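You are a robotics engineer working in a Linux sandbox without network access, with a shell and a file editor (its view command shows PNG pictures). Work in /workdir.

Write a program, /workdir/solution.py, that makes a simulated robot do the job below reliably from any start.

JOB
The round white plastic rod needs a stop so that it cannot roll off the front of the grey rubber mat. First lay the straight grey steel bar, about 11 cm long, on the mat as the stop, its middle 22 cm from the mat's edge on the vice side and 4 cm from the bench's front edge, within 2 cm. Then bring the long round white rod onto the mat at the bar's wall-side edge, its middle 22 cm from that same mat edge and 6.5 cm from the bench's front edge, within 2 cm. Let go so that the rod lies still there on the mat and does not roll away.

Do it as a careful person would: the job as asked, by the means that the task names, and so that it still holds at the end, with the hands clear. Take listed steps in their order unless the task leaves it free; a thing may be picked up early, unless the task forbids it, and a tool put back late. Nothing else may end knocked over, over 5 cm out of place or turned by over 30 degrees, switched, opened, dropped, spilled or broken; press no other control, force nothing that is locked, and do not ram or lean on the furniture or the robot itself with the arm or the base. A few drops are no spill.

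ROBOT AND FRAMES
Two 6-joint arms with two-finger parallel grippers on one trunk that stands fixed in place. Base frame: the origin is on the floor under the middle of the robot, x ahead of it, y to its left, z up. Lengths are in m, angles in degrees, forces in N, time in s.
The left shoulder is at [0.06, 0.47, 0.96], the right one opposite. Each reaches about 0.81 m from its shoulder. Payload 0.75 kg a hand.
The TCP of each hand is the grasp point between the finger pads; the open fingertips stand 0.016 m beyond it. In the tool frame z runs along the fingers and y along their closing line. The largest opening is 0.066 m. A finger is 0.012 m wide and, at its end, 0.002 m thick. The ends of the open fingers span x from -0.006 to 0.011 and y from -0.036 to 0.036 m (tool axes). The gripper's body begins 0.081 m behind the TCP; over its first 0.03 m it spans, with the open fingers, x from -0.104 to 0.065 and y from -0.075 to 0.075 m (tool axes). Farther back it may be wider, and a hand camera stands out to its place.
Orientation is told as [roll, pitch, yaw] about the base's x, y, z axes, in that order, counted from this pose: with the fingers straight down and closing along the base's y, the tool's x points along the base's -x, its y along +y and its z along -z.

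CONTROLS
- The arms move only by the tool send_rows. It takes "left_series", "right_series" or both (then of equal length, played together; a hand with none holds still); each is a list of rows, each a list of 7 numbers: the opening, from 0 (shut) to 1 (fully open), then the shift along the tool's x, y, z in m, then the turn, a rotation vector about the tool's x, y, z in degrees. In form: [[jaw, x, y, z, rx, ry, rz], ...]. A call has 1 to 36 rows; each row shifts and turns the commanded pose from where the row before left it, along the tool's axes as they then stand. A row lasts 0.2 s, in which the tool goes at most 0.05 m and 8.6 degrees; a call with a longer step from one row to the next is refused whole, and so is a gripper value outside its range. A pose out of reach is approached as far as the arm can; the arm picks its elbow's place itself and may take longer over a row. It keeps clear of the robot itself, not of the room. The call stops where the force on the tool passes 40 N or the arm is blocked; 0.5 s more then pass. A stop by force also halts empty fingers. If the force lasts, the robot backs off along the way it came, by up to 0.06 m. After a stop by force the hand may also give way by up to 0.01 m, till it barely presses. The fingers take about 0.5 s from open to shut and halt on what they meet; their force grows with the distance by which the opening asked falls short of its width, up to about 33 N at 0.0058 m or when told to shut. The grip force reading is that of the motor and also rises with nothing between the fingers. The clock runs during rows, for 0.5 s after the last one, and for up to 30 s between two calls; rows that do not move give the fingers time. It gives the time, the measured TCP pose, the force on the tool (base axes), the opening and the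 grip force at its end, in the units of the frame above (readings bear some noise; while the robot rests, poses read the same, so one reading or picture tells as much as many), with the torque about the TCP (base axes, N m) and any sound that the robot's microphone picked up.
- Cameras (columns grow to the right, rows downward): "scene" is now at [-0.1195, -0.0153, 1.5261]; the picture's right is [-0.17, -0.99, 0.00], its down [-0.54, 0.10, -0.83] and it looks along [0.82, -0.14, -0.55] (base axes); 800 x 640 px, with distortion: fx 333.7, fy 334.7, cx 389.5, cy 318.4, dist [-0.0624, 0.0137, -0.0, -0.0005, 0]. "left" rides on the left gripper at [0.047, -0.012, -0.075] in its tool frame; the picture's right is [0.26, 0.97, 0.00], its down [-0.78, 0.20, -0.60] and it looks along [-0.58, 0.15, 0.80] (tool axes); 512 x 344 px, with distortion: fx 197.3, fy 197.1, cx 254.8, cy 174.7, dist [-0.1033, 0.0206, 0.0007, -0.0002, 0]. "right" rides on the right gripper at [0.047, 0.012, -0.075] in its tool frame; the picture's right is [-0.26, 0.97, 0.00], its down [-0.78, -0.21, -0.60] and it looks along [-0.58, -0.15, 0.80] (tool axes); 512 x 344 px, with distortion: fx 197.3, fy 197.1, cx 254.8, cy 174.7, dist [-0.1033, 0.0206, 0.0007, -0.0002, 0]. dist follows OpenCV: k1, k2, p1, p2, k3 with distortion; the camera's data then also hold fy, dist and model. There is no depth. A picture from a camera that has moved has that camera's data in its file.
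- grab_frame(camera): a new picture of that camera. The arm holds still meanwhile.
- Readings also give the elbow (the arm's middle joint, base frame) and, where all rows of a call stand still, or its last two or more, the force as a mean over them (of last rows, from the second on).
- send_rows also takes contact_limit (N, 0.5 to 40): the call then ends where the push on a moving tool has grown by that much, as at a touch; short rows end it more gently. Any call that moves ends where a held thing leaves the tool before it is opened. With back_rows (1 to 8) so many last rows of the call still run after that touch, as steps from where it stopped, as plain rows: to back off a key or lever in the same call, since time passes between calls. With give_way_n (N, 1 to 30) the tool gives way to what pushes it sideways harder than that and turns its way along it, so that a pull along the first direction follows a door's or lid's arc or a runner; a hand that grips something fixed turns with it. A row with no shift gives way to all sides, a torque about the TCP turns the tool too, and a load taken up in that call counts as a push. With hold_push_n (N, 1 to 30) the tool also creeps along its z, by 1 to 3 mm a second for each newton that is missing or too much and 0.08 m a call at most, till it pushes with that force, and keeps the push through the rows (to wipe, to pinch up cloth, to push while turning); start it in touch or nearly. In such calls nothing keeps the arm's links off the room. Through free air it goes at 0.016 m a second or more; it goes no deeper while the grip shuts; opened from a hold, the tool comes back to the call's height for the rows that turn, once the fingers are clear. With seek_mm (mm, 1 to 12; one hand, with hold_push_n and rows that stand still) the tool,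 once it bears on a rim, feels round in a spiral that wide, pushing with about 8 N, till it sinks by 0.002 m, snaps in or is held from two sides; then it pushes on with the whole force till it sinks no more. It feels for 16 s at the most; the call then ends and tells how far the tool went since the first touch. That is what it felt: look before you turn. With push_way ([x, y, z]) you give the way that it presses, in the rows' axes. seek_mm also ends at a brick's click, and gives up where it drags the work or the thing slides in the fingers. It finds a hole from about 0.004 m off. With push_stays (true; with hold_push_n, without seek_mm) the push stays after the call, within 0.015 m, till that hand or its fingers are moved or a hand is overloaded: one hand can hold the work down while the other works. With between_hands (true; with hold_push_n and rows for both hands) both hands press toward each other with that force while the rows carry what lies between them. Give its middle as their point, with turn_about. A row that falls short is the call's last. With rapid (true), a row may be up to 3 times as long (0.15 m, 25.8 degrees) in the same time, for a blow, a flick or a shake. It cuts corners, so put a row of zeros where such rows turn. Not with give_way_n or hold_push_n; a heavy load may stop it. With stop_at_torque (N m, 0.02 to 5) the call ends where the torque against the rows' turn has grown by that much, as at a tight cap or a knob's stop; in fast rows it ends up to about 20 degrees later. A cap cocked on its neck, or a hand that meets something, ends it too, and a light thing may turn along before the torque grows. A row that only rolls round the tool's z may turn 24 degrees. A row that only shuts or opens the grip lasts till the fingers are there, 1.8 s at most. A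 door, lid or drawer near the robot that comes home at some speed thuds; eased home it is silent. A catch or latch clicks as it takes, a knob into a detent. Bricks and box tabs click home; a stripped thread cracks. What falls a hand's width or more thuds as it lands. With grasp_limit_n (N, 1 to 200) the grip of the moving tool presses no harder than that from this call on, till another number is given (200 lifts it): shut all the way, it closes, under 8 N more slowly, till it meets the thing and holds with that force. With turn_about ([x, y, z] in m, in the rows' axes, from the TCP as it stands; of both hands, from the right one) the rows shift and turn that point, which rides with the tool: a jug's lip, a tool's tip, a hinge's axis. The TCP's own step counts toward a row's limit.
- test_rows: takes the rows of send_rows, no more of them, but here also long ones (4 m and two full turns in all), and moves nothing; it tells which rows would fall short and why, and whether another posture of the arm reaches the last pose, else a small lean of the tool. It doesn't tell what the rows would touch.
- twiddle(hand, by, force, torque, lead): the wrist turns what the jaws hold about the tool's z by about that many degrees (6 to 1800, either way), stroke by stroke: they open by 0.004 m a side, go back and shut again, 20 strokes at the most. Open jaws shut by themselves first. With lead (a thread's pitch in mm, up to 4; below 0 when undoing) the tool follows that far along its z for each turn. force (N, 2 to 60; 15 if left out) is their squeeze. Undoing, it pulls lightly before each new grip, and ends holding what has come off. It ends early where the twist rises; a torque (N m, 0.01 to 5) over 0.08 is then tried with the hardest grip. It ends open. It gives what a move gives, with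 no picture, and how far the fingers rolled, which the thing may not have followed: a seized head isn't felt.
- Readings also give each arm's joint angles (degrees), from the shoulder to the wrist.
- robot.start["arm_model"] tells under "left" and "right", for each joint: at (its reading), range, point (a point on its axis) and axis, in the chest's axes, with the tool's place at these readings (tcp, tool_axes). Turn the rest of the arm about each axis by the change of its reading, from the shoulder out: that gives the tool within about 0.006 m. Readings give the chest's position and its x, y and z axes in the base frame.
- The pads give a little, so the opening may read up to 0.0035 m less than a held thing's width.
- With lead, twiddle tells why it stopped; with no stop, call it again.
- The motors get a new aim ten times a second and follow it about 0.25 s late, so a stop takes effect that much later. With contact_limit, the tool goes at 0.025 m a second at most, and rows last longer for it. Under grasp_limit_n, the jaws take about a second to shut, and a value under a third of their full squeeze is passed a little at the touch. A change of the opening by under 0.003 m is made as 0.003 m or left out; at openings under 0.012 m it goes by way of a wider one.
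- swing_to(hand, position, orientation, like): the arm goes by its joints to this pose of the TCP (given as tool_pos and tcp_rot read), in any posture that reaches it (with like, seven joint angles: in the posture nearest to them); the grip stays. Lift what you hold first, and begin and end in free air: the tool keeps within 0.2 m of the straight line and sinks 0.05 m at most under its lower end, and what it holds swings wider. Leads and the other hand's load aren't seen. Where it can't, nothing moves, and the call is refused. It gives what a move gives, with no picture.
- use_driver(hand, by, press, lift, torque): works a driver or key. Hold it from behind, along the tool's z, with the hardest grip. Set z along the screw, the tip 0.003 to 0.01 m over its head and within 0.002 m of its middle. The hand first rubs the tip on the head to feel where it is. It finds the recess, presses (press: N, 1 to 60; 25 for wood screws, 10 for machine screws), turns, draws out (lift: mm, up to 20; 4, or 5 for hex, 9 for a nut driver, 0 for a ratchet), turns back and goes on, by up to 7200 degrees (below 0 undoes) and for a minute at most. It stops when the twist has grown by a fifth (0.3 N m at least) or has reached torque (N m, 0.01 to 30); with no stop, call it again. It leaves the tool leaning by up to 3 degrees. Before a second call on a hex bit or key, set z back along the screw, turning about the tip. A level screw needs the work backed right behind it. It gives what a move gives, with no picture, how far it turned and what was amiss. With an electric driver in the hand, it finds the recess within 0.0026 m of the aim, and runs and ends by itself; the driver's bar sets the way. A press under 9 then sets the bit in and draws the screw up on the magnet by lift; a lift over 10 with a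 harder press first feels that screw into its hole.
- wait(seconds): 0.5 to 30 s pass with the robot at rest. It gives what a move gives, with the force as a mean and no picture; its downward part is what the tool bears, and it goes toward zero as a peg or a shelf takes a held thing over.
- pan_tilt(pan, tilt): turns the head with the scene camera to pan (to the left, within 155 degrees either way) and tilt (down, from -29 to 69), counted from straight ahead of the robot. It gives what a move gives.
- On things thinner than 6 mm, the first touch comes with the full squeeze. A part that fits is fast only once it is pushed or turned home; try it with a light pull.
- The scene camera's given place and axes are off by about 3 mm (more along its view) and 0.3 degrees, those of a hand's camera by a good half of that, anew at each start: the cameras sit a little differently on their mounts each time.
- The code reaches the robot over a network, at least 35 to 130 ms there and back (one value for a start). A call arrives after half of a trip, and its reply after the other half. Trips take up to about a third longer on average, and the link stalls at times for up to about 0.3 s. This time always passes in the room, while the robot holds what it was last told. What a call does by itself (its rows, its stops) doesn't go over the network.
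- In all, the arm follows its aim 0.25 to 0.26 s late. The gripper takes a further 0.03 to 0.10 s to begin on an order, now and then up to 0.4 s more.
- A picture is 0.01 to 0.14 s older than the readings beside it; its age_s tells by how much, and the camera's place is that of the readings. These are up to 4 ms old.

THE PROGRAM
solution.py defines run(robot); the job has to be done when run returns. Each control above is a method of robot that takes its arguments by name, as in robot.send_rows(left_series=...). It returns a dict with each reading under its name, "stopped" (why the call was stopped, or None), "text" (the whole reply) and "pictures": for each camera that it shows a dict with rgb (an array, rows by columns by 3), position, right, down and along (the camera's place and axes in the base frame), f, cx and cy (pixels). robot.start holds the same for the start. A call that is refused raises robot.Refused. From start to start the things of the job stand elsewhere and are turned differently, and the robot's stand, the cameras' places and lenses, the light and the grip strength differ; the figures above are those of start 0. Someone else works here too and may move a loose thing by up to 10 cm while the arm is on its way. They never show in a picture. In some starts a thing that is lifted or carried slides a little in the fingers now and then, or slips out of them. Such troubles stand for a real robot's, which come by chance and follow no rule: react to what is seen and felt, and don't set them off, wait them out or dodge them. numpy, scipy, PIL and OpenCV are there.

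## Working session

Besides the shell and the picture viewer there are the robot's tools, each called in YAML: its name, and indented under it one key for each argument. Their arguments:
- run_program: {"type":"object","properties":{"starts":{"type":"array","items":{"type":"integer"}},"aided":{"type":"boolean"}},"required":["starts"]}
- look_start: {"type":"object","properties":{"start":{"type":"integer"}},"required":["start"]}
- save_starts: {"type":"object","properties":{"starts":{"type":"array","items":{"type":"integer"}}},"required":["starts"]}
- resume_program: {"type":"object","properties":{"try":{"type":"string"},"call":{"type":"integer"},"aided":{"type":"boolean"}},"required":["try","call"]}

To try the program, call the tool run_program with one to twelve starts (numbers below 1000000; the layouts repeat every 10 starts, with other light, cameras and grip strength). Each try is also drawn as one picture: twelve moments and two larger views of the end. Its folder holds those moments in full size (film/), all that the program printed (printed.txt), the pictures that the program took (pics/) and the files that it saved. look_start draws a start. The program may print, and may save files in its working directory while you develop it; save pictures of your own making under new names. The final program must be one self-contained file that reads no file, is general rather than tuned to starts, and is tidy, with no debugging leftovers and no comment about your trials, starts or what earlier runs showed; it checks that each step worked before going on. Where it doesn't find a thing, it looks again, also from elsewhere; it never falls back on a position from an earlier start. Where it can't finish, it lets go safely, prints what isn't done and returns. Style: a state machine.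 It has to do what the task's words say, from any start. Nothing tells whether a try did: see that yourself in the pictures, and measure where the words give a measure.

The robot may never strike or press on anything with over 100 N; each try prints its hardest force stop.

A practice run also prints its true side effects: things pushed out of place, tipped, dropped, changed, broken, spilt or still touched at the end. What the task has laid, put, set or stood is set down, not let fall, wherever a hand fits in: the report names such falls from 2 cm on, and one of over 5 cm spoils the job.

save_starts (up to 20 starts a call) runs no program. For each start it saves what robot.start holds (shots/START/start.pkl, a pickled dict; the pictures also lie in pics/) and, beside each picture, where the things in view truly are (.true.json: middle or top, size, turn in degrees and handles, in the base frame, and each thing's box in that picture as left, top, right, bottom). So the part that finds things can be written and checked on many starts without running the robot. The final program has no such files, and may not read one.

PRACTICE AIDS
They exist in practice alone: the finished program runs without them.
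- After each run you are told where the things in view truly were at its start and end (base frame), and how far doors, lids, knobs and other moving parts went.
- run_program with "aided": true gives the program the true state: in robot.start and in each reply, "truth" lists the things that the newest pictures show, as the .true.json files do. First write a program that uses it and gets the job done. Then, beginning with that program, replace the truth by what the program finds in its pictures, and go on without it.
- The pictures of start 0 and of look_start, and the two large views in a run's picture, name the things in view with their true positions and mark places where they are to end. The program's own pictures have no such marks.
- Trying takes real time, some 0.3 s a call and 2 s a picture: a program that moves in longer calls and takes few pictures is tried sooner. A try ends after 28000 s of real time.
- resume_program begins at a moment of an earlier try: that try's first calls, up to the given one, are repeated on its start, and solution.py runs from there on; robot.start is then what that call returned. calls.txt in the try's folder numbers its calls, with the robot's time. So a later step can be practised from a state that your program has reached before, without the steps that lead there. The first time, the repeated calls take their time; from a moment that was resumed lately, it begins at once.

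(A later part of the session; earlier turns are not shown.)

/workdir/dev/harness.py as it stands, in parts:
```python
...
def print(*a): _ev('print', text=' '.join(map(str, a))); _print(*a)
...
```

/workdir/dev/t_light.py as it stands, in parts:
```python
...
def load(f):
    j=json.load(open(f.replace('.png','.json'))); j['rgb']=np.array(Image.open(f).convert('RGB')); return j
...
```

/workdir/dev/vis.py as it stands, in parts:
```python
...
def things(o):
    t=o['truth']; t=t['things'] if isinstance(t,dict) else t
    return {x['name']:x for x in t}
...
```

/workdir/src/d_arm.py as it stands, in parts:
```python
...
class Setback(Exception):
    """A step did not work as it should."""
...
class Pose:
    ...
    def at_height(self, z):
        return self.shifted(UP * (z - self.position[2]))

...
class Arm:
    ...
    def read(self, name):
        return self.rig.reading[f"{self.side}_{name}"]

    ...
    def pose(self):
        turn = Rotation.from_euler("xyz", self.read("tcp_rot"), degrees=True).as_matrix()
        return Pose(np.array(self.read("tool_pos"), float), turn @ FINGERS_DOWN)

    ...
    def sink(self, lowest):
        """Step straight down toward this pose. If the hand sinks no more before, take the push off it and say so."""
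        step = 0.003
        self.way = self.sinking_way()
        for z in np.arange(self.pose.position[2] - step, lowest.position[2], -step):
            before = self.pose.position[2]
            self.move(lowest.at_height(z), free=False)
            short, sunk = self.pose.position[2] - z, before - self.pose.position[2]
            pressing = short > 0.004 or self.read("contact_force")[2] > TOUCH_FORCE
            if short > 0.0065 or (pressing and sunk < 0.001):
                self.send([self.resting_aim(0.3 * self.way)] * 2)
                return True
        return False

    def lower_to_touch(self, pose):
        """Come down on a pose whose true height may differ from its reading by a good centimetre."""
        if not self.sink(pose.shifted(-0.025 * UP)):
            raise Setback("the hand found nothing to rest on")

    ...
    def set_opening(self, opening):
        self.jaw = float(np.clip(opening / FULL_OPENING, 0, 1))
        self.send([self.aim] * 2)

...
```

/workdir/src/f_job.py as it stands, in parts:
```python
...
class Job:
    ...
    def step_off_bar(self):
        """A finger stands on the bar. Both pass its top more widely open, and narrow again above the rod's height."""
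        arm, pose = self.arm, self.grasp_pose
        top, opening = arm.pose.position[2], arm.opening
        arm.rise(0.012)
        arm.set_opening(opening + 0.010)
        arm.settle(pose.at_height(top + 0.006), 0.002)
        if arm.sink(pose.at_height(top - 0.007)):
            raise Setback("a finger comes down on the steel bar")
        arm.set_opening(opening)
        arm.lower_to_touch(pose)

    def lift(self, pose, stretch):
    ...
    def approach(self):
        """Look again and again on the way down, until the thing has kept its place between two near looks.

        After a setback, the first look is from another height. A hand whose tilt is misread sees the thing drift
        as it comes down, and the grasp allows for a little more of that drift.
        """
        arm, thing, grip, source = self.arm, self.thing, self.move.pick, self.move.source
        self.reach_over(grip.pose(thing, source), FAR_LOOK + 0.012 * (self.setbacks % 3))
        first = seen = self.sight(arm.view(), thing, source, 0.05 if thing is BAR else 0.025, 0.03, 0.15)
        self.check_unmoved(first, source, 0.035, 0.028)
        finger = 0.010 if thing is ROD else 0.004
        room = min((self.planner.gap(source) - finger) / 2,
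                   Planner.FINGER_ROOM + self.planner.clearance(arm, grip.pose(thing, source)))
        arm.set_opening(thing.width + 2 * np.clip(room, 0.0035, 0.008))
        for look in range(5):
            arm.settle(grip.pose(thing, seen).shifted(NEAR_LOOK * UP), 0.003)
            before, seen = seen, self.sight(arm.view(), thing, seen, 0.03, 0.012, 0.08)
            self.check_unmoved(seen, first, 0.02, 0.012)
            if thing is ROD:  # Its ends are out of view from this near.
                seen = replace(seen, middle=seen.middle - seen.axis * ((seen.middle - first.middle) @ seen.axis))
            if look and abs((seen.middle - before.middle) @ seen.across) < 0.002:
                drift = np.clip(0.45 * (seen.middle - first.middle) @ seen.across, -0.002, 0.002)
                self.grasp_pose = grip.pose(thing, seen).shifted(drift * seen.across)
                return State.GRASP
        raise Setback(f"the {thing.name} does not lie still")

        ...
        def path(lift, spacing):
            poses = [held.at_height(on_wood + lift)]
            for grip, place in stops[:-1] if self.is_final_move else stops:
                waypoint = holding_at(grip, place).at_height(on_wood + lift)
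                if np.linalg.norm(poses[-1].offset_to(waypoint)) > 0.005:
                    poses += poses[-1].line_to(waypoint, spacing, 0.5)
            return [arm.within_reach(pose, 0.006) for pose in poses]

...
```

```bash
cd /workdir && cat > dev/trace.py <<'EOF'
"""trace.py RUN from to : per call, the true bar and rod beside the moves"""
import pickle,sys
sys.path.insert(0,'/workdir/dev')
from vis import things; from kin import COR
import numpy as np
f=sys.argv[1]; L=pickle.load(open(f+'/log.pkl','rb')); E=pickle.load(open(f+'/ev.pkl','rb')); cor=np.r_[COR[int(f.split('start')[1])%10],.88]
side=sys.argv[4] if len(sys.argv)>4 else 'left'
for i in range(int(sys.argv[2]),min(int(sys.argv[3]),len(L))):
    n,k,o=L[i]
    if side+'_tool_pos' not in o: continue
    T=things(o) if 'truth' in o else {}
    s=' '.join('%s %s %.0f'%(a[-3:],np.round((np.array(T[a]['centre'])-cor)*1e3).astype(int),T[a]['yaw']) for a in('tarnished steel bar','long white rod') if a in T)
    print(i,np.round((np.array(o[side+'_tool_pos'])-cor)*1e3,1),'w%.1f'%(o[side+'_grip_width']*1e3),'Fz',o[side+'_contact_force'][2],s,*[e.get('name',e.get('text')) for e in E if e['i']==i and e['kind'] in('state','print')])
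EOF
python dev/trace.py runs/037_start108 16 42; python dev/trace.py runs/037_start148 16 48
```

```text
16 [ 51.2 133.4  55. ] w32.0 Fz 3.8 bar [ 50 132   9] -90 rod [20 89  4] -90
18 [ 48.6 134.3  47.6] w32.0 Fz -1.4 bar [ 50 132   9] -90 rod [20 89  4] -90
19 [ 48.8 134.2  44.8] w32.0 Fz 6.6 bar [ 50 132   9] -90 rod [20 89  4] -90
20 [ 50.3 133.5  43.7] w31.7 Fz 12.1 bar [ 50 132   9] -90 rod [20 89  4] -90
21 [ 50.9 133.3  43.3] w31.5 Fz 14.0 bar [ 50 132  10] -90 rod [20 89  4] -90
22 [ 51.5 133.6  44.1] w32.0 Fz -1.9 bar [ 50 132   9] -90 rod [20 89  4] -90 step off
23 [ 52.3 135.   54.5] w32.0 Fz -7.7 bar [ 50 132   9] -90 rod [20 89  4] -90
24 [ 52.5 134.6  56.2] w42.1 Fz -5.4 bar [ 50 132   9] -90 rod [20 89  4] -90
25 [ 49.  133.4  49.8] w42.1 Fz 1.3 bar [ 50 132   9] -90 rod [20 89  4] -90
26 [ 47.6 133.9  47.3] w42.1 Fz 2.9 bar [ 50 132   9] -90 rod [20 89  4] -90
27 [ 49.4 133.7  45.6] w42.1 Fz 5.8 bar [ 50 132   9] -90 rod [20 89  4] -90
28 [ 48.9 132.9  40.4] w42.1 Fz 6.0 bar [ 50 132   9] -90 rod [20 89  4] -90
29 [ 49.  132.9  37.6] w42.1 Fz 6.6 bar [ 50 132   9] -90 rod [20 89  4] -90
30 [ 49.4 134.2  36.3] w32.0 Fz 3.8 bar [ 49 132   9] -90 rod [20 89  4] -90
31 [ 50.  133.9  34.1] w32.0 Fz 6.4 bar [ 49 132   9] -90 rod [20 89  4] -90
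32 [ 50.  133.5  31.2] w32.0 Fz 6.1 bar [ 49 132   9] -90 rod [20 89  4] -90
33 [ 49.7 133.5  27.2] w32.0 Fz 5.7 bar [ 49 132   9] -90 rod [20 89  4] -90
34 [ 50.2 133.6  24.9] w32.0 Fz 7.6 bar [ 49 132   9] -90 rod [20 89  4] -90
35 [ 50.5 133.6  24.8] w31.7 Fz 8.7 bar [ 49 132   9] -90 rod [20 89  4] -90
36 [ 51.  133.4  24.9] w31.2 Fz 14.2 bar [ 49 132   9] -90 rod [20 89  4] -90
37 [ 50.8 133.1  25.1] w32.0 Fz -0.3 bar [ 49 132   9] -90 rod [20 89  4] -90
38 [ 51.  132.8  25. ] w24.7 Fz -0.3 bar [ 47 132  10] -90 rod [20 89  4] -90 carry
39 [ 51.4 132.8  47.5] w24.7 Fz -14.0 bar [ 48 132  32] -90 rod [20 89  4] -90
40 [ 74.7 131.9  52.4] w24.7 Fz -7.0 bar [ 71 131  37] -90 rod [20 89  4] -90
41 [71.1 64.6 54.6] w24.7 Fz -7.8 bar [68 63 39] -89 rod [20 89  4] -90
16 [ 50.9 131.6  55.6] w32.0 Fz 4.8 bar [ 50 132   9] -90 rod [20 89  4] -90
18 [ 49.8 132.7  50.3] w32.0 Fz 5.9 bar [ 50 132   9] -90 rod [20 89  4] -90
19 [ 49.7 132.8  48.2] w32.0 Fz 5.4 bar [ 50 132   9] -90 rod [20 89  4] -90
20 [ 50.1 132.7  44.8] w31.8 Fz 9.2 bar [ 50 132   9] -90 rod [20 89  4] -90
21 [ 51.1 132.8  44.3] w31.5 Fz 13.0 bar [ 50 132  10] -90 rod [20 89  4] -90
22 [ 51.8 132.7  44.4] w31.5 Fz 10.6 bar [ 51 132  10] -90 rod [20 89  4] -90
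23 [ 51.8 132.3  44.6] w32.0 Fz 0.5 bar [ 51 132   9] -90 rod [20 89  4] -90 step off
24 [ 51.8 132.3  55.5] w32.0 Fz -9.0 bar [ 51 132   9] -90 rod [20 89  4] -90
25 [ 52.3 132.5  56.7] w42.0 Fz -8.4 bar [ 51 132   9] -90 rod [20 89  4] -90
26 [ 49.5 133.2  50.5] w42.0 Fz 5.6 bar [ 51 132   9] -90 rod [20 89  4] -90
27 [ 49.5 132.7  47. ] w42.0 Fz 5.9 bar [ 51 132   9] -90 rod [20 89  4] -90
28 [ 49.  133.2  43.4] w42.0 Fz 7.1 bar [ 51 132   9] -90 rod [20 89  4] -90
29 [ 49.1 134.1  41.1] w42.0 Fz 4.5 bar [ 51 132   9] -90 rod [20 89  4] -90
30 [ 50.3 133.8  38. ] w42.0 Fz 5.6 bar [ 51 132   9] -90 rod [20 89  4] -90
31 [ 50.3 133.8  36.5] w32.0 Fz 5.7 bar [ 48 132   9] -90 rod [20 89  4] -90
32 [ 51.  133.3  32.5] w32.0 Fz 6.0 bar [ 48 132   9] -90 rod [20 89  4] -90
33 [ 50.8 132.7  29. ] w32.0 Fz 5.3 bar [ 48 132   9] -90 rod [20 89  4] -90
34 [ 50.7 132.6  28. ] w32.0 Fz 5.6 bar [ 48 132   9] -90 rod [20 89  4] -90
35 [ 51.4 132.3  25.6] w31.6 Fz 11.8 bar [ 48 132   9] -90 rod [20 89  4] -90
36 [ 51.8 132.4  25.6] w31.1 Fz 15.9 bar [ 48 132   9] -90 rod [20 89  4] -90
37 [ 51.5 132.4  25.7] w31.5 Fz 1.3 bar [ 48 132   9] -90 rod [20 89  4] -90
38 [ 51.9 132.2  26.1] w24.8 Fz 0.4 bar [ 46 132  10] -90 rod [20 89  4] -90 carry
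39 [ 51.9 132.9  50.3] w24.7 Fz -14.0 bar [ 47 132  34] -90 rod [20 89  4] -90
40 [ 77.4 131.9  57.1] w11.9 Fz -1.5 bar [ 73 133   9] -95 rod [20 89  4] -90 CARRY: the steel bar is not in the fingers recover
41 [ 77.7 132.9  56.8] w0.0 Fz -2.9 bar [ 74 133   9] -95 rod [20 89  4] -90 RECOVER: the left arm was stopped: stopped in row 1 (left hand): the held thing left the tool; the commanded pose is now the measured one recover
42 [ 77.6 132.8  97.3] w0.0 Fz -8.5 bar [ 74 133   9] -95 rod [20 89  4] -90 stow
43 [ 70.5 136.3 236.6] w0.0 Fz -11.5 bar [ 74 133   9] -95 rod [20 89  4] -90
44 [-121.2  451.4  265.1] w66.0 Fz 7.2 bar [ 74 133   9] -95 rod [20 89  4] -90
45 [-121.1  450.9  261.2] w66.0 Fz 6.6 bar [ 74 133   9] -95 rod [20 89  4] -90 survey
46 [-121.3  450.   260.7] w66.0 Fz 6.0 bar [ 74 133   9] -95 rod [20 89  4] -90
```

```bash
cd /workdir && python - <<'EOF'
p='/workdir/src/f_job.py'; s=open(p).read()
s=s.replace('''        if arm.sink(pose.at_height(top - 0.007)):
            raise Setback("a finger comes down on the steel bar")
        arm.set_opening(opening)
        arm.lower_to_touch(pose)
''','''        touched = arm.sink(pose.at_height(top - 0.007))
        if not touched:
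            arm.set_opening(opening)
            arm.lower_to_touch(pose)
''')
s=s.replace('''drift = np.clip(0.45 * (seen.middle - first.middle) @ seen.across, -0.002, 0.002)''','''drift = np.clip((seen.middle - first.middle) @ seen.across / 2, -0.002, 0.002)''')
s=s.replace("and the grasp allows for a little more of that drift.","and the grasp allows for half as much again.")
open(p,'w').write(s)
p='/workdir/src/d_arm.py'; s=open(p).read()
s=s.replace('''"""Step straight down toward this pose. If the hand sinks no more before, take the push off it and say so."""''','''"""Step straight down toward this pose. Tells whether the hand met something, and then takes the push off."""''')
open(p,'w').write(s)
EOF
python dev/build.py final; awk 'length>120' solution.py; python dev/unused.py; python -m pyflakes solution.py 2>&1 | head; cat src/c_scene.py
```

```text
1523 lines
['__init__', 'stow', 'survey', 'search', 'plan', 'approach', 'grasp', 'line_up', 'set_down', 'release', 'snug', 'watch', 'recover', 'give_up', '_']
reach {'thing'}
python3.13: No module named pyflakes


# ---------------------------------------------------------------- the bench

@dataclass(frozen=True)
class Bench:
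    """The corner where the mat's edge meets the front edge, and the angle of u."""
    corner: np.ndarray
    angle: float

    def point(self, u, v, z):
        return self.corner + np.stack(np.broadcast_arrays(u, v, z), -1) @ turn_about_up(self.angle).T

    def coordinates(self, points):
        return (points - self.corner) @ turn_about_up(self.angle)

    def surface(self, point):
        return MAT_Z if self.coordinates(point)[1] < 0 else BENCH_Z

    def place(self, thing, u, v):
        """The thing lying here, parallel to the front edge."""
        return Place(self.point(u, v, (MAT_Z if v < 0 else BENCH_Z) + thing.height / 2), self.angle + np.pi / 2)


def plan_view(view, bench, us, vs, z):
    """The picture redrawn from above, rows along u and columns along v, as logarithms of its colours."""
    points = bench.point(us[:, None], vs[None], z)
    return np.log(view.sample(view.rgb, points) + 15), view.sample(view.clear, points) > 0.5


def warmth(photo):
    return photo[..., 0] - photo[..., 2]


def box_means(image, cell):
    """A function that gives, for every cell, the image's mean over a box placed relative to that cell."""
    def mean(u0, u1, v0, v1):
        rows, columns = max(round((u1 - u0) / cell), 1), max(round((v1 - v0) / cell), 1)
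        blurred = cv2.blur(image, (columns, rows), anchor=(0, 0))
        return np.roll(blurred, (-round(u0 / cell), -round(v0 / cell)), (0, 1))
    return mean


def distinct(found, position, distance, count):
    """The first few of the found that lie at least this far apart."""
    kept = []
    for item in found:
        if len(kept) < count and all(np.linalg.norm(position(item) - position(other)) > distance for other in kept):
            kept.append(item)
    return kept


def likely_benches(view):
    """The few spots with warm wood to their left, even grey mat to their right and darkness in front."""
    cell = 0.004
    us, vs = np.arange(0.05, 0.95, cell), np.arange(-1.1, 1.1, cell)
    wood, mat = (0.0, 0.10, 0.0, 0.16), (0.0, 0.08, -0.30, 0.0)
    found = []
    for angle in np.radians([-12, -6, 0, 6, 12]):
        frame = Bench(np.zeros(3), angle)
        photo, shown = plan_view(view, frame, us, vs, BENCH_Z)
        light, warm = box_means(photo.mean(-1), cell), box_means(warmth(photo), cell)
        mottle = np.sqrt(np.maximum(box_means(warmth(photo) ** 2, cell)(*mat) - warm(*mat) ** 2, 0))
        signs = [warm(*wood) - warm(*mat) - 2 * mottle,
                 light(0.0, 0.02, 0.0, 0.16) - light(-0.02, 0.0, 0.0, 0.16),
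                 light(0.01, 0.04, -0.30, 0.0) - light(-0.03, 0.0, -0.30, 0.0),
                 box_means(shown.astype(np.float32), cell)(-0.04, 0.10, -0.30, 0.16) > 0.9]
        score = np.prod(np.maximum(signs, 0), 0)
        for i, j in np.argwhere((score == cv2.dilate(score, np.ones((25, 25)))) & (score > 0.02)):
            found.append((score[i, j], Bench(frame.point(us[i], vs[j], 0.0), angle)))
    return distinct([bench for _, bench in sorted(found, key=lambda item: -item[0])], attrgetter("corner"), 0.1, 4)


def steepest_rise(profiles, positions):
    """Where each column of profiles rises most steeply."""
    return positions[np.argmax(cv2.Sobel(cv2.GaussianBlur(profiles, (1, 0), 1.5), -1, 0, 1, ksize=1), 0)]


def fit_front_edge(view, bench, wooden):
    """The bench turned and shifted onto the line where wood meets darkness, and how many points lie on it."""
    us, vs = np.arange(-0.025, 0.025, 0.001), np.arange(-1.0, 0.9, 0.005)
    photo, shown = plan_view(view, bench, us, vs, BENCH_Z)
    light = photo.mean(-1)
    usable = shown.all(0) & (warmth(photo)[-12:].mean(0) > wooden) & (light[-12:].mean(0) - light[:12].mean(0) > 0.5)
    if usable.sum() < 5:
        return bench, 0
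    front = np.column_stack([vs, steepest_rise(light, us)])[usable].astype(np.float32)
    dv, du, v, u = cv2.fitLine(front, cv2.DIST_WELSCH, 0.002, 1e-5, 1e-5).ravel().astype(float)
    support = np.sum(np.abs((front - (v, u)) @ (du, -dv)) < 0.002)
    return Bench(bench.point(u - v * du / dv, 0.0, 0.0), bench.angle - np.arctan(du / dv)), support


def fit_bench(view, rough):
    """The exact corner near a rough one, or None where the two edges are not there."""
    wooden = wood_threshold(view, rough)
    fits = [fit_front_edge(view, replace(rough, angle=rough.angle + turn), wooden)
            for turn in np.radians(np.arange(-9, 10, 1.5))]
    bench, support = fit_front_edge(view, max(fits, key=lambda fit: fit[1])[0], wooden)
    vs = np.arange(-0.025, 0.025, 0.001)
    edge_z = BENCH_Z if bench.coordinates(view.position)[1] > 0 else MAT_Z
    photo, shown = plan_view(view, bench, np.arange(0.01, 0.12, 0.002), vs, edge_z)
    warm = warmth(photo)
    usable = shown.all(1) & (warm[:, -8:].mean(1) > wooden) & (warm[:, :8].mean(1) < wooden)
    if support < 40 or usable.sum() < 15:
        return None
    side = np.median(steepest_rise(np.ascontiguousarray(warm.T), vs)[usable])
    return replace(bench, corner=bench.point(0.0, side, 0.0))


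def find_bench(view):
    return next(filter(None, (fit_bench(view, rough) for rough in likely_benches(view))), None)


def wood_threshold(view, bench):
    return np.mean([warmth(colour) for colour in surface_colours(view, bench)])


def surface_colours(view, bench):
    """The colours of the bare wood and of the mat in this picture."""
    us = np.arange(0.01, 0.19, 0.004)
    return [np.median(plan_view(view, bench, us, vs, BENCH_Z)[0], (0, 1))
            for vs in (np.arange(0.01, 0.20, 0.004), np.arange(-0.45, -0.02, 0.004))]


class Obstacles:
    """What the hands keep clear of, in bench coordinates: the vice, the can behind it, and the grinder."""

    # From the near edge of the vice's base plate: its plate, jaws, work, body and foot, then the things at the wall.
    AT_VICE = np.array([[(-0.005, 0.000, 0.0), (0.175, 0.200, 0.886)],
                        [(-0.150, 0.030, 0.0), (0.020, 0.170, 1.005)],
                        [(-0.045, 0.070, 0.0), (0.010, 0.125, 1.042)],
                        [(0.020, 0.050, 0.0), (0.170, 0.150, 1.005)],
                        [(0.010, 0.018, 0.0), (0.130, 0.180, 0.910)],
                        [(0.310, -1.000, 0.0), (0.600, 0.500, 1.100)]])
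    CAN_U, CAN_RADIUS = 0.300, 0.060
    # From the grinder's handle toward its hose, as (from, to, height, radius): disc, spindle, body, lever, hose.
    ALONG_GRINDER = np.array([(-0.126, -0.124, 0.909, 0.026), (-0.120, -0.060, 0.909, 0.009),
                              (-0.055, 0.070, 0.909, 0.021), (-0.025, 0.075, 0.943, 0.011),
                              (0.070, 0.330, 0.905, 0.012)])

    def __init__(self, view, bench):
        self.bench = bench
        self.vice = self.find_vice(view)
        self.boxes = self.AT_VICE + (0.0, self.vice, 0.0)
        self.grinder = self.find_grinder(view)

    def find_vice(self, view):
        """Where the bare wood beside the mat ends."""
        vs = np.arange(0.05, 0.50, 0.002)
        photo, _ = plan_view(view, self.bench, np.arange(0.02, 0.17, 0.002), vs, BENCH_Z)
        covered = np.mean(warmth(photo) > wood_threshold(view, self.bench), 0) < 0.25
        return vs[np.argmax(covered)] if covered.any() else vs[-1]

    def find_grinder(self, view):
        """The middle of its purple handle and the direction to its red hose, or None."""
        us, vs = np.arange(0.03, 0.30, 0.003), np.arange(-0.50, 0.15, 0.003)
        photo, shown = plan_view(view, self.bench, us, vs, self.ALONG_GRINDER[0, 2])
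        red, green, blue = np.moveaxis(photo - surface_colours(view, self.bench)[1], -1, 0)
        cells = np.stack(np.meshgrid(us, vs, indexing="ij"), -1)
        purple = cells[shown & (red - green > 0.25) & (blue - green > 0.12) & (red - blue < 0.45)]
        if len(purple) < 80:
            return None
        handle = np.median(purple, 0)
        hose = cells[shown & (red - green > 0.6) & (red - blue > 0.6)] - handle
        hose = hose[np.abs(np.linalg.norm(hose, axis=1) - 0.20) < 0.05]
        return (handle, np.median(hose, 0) / np.linalg.norm(np.median(hose, 0))) if len(hose) > 30 else None

    def clearance(self, points):
        """The least distance of these base-frame points from the obstacles, below 0 inside of one."""
        points = self.bench.coordinates(points)[:, None]
        beyond = np.maximum(self.boxes[:, 0] - points, points - self.boxes[:, 1])
        least = np.min(np.linalg.norm(np.maximum(beyond, 0), axis=-1) + np.minimum(beyond.max(-1), 0))
        least = min(least, np.linalg.norm(points[..., :2] - (self.CAN_U, self.vice), axis=-1).min() - self.CAN_RADIUS)
        if self.grinder is None:
            return least
        (handle, (du, dv)), (first, last, height, radius) = self.grinder, self.ALONG_GRINDER.T
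        along, aside = (points[..., :2] - handle) @ (du, dv), (points[..., :2] - handle) @ (dv, -du)
        squares = (along - np.clip(along, first, last)) ** 2 + aside ** 2 + (points[..., 2] - height) ** 2
        return min(least, np.min(np.sqrt(squares) - radius))


def rod_score(blue, grey, cell):
    """How well a thin white line of the rod's length, lying along the rows among grey things, fits each cell."""
    half = ROD.length / 2
    blue, grey = box_means(blue, cell), box_means(grey, cell)
    beside = np.maximum(blue(-0.012, -0.008, 0, cell), blue(0.010, 0.014, 0, cell))
    ridge = box_means(np.clip((blue(-cell, 2 * cell, 0, cell) - beside) / 0.12, 0, 1), cell)
    beyond = (ridge(0, cell, half + 0.006, half + 0.036) + ridge(0, cell, -half - 0.036, -half - 0.006)) / 2
    calm = np.maximum(grey(-0.040, -0.010, -half, half), grey(0.010, 0.040, -half, half))
    return (ridge(0, cell, -half, half) - beyond) * calm ** 2


def bar_score(contrast, grey, cell):
    """How well a grey strip of the bar's size, lying along the rows with bare surface around, fits each cell.

    A second, higher threshold tells the bar from a surface that lies in shadow.
    """
    half = BAR.length / 2
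    around = [(-0.040, -0.026, -half, half), (0.024, 0.038, -half, half),
              (-0.016, 0.016, half + 0.008, half + 0.028), (-0.016, 0.016, -half - 0.028, -half - 0.008)]
    scores = []
    for threshold in (0.08, 0.24):
        odd = np.clip((contrast - threshold) / 0.12, 0, 1)
        steel, odd = box_means(odd * grey, cell), box_means(odd, cell)
        scores.append(steel(-0.018, 0.018, -half, half) - np.mean([odd(*box) for box in around], 0))
    return np.max(scores, 0)


def likely_places(view, bench, vice, thing):
    """The few places between the vice and the middle of the mat that look most like the thing."""
    cell, size = 0.002, 440
    steps = (np.arange(size) - size / 2) * cell
    square = Bench(bench.point(0.10, -0.06, 0.0), bench.angle)
    photo, _ = plan_view(view, square, steps, steps, (BENCH_Z + MAT_Z + thing.height) / 2)
    u, v, _ = np.moveaxis(bench.coordinates(square.point(steps[:, None], steps[None], 0.0)), -1, 0)
    wood, mat = surface_colours(view, bench)
    change = photo - np.where(v[..., None] > 0, wood, mat)
    contrast = np.hypot(change.mean(-1), 1.3 * warmth(change))
    light, warm = (photo - mat).mean(-1), warmth(photo - mat)
    grey = (np.abs(warm - 0.18) < 0.3) & (np.abs((photo - mat)[..., 1] - light) < 0.06)
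    grey &= (light > -0.5) & (light < (0.5 if thing is ROD else 0.9))  # The bar's top may glare.
    allowed = (u > 0.01) & (u < 0.26) & (v > -0.40) & (v < vice)
    layers = np.dstack([photo[..., 2] if thing is ROD else contrast, grey, allowed]).astype(np.float32)
    found = []
    for turn in np.arange(-90, 90, 2.0):
        frame = replace(square, angle=bench.angle + np.radians(turn))
        turned = cv2.warpAffine(layers, cv2.getRotationMatrix2D((size / 2, size / 2), -turn, 1), (size, size))
        look, grey, allowed = cv2.split(turned)
        score = (rod_score if thing is ROD else bar_score)(look, grey, cell) * allowed
        for i, j in np.argwhere((score == cv2.dilate(score, np.ones((15, 31)))) & (score > 0.15)):
            point = frame.point(steps[i], steps[j], 0.0)
            point[2] = bench.surface(point) + thing.height / 2
            found.append(Place(point, frame.angle + np.pi / 2, score[i, j]))
    return distinct(sorted(found, key=lambda place: -place.score), attrgetter("middle"), 0.05, 4)


def find_thing(view, bench, vice, thing, behind=None):
    """The likely place whose outline fits best, or None. The bar may hide some of a rod that lies behind it."""
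    likely = likely_places(view, bench, vice, thing)
    if behind:
        view.hide(behind.corners(BAR), 0)
    outline, ranges, least_score = ((Outline, (0.03, 0.008, 0.08), 1.3) if thing is ROD
                                    else (ShadedOutline, (0.02, 0.018, 0.55), 1.0))
    found = []
    for guess in likely:
        place = outline(view, thing, guess, LYING).fit(*ranges)
        if place.score > 0.35 and bench.coordinates(place.middle)[0] > 0.012:
            found.append(replace(place, score=place.score + guess.score))
    best = max(found, key=lambda place: place.score, default=None)
    return best if best and best.score > least_score else None
```

```bash
cd /workdir && cp -r src dev/src_ctx9b && cp solution.py dev/final_ctx9b.py
```

```text
(no output)
```

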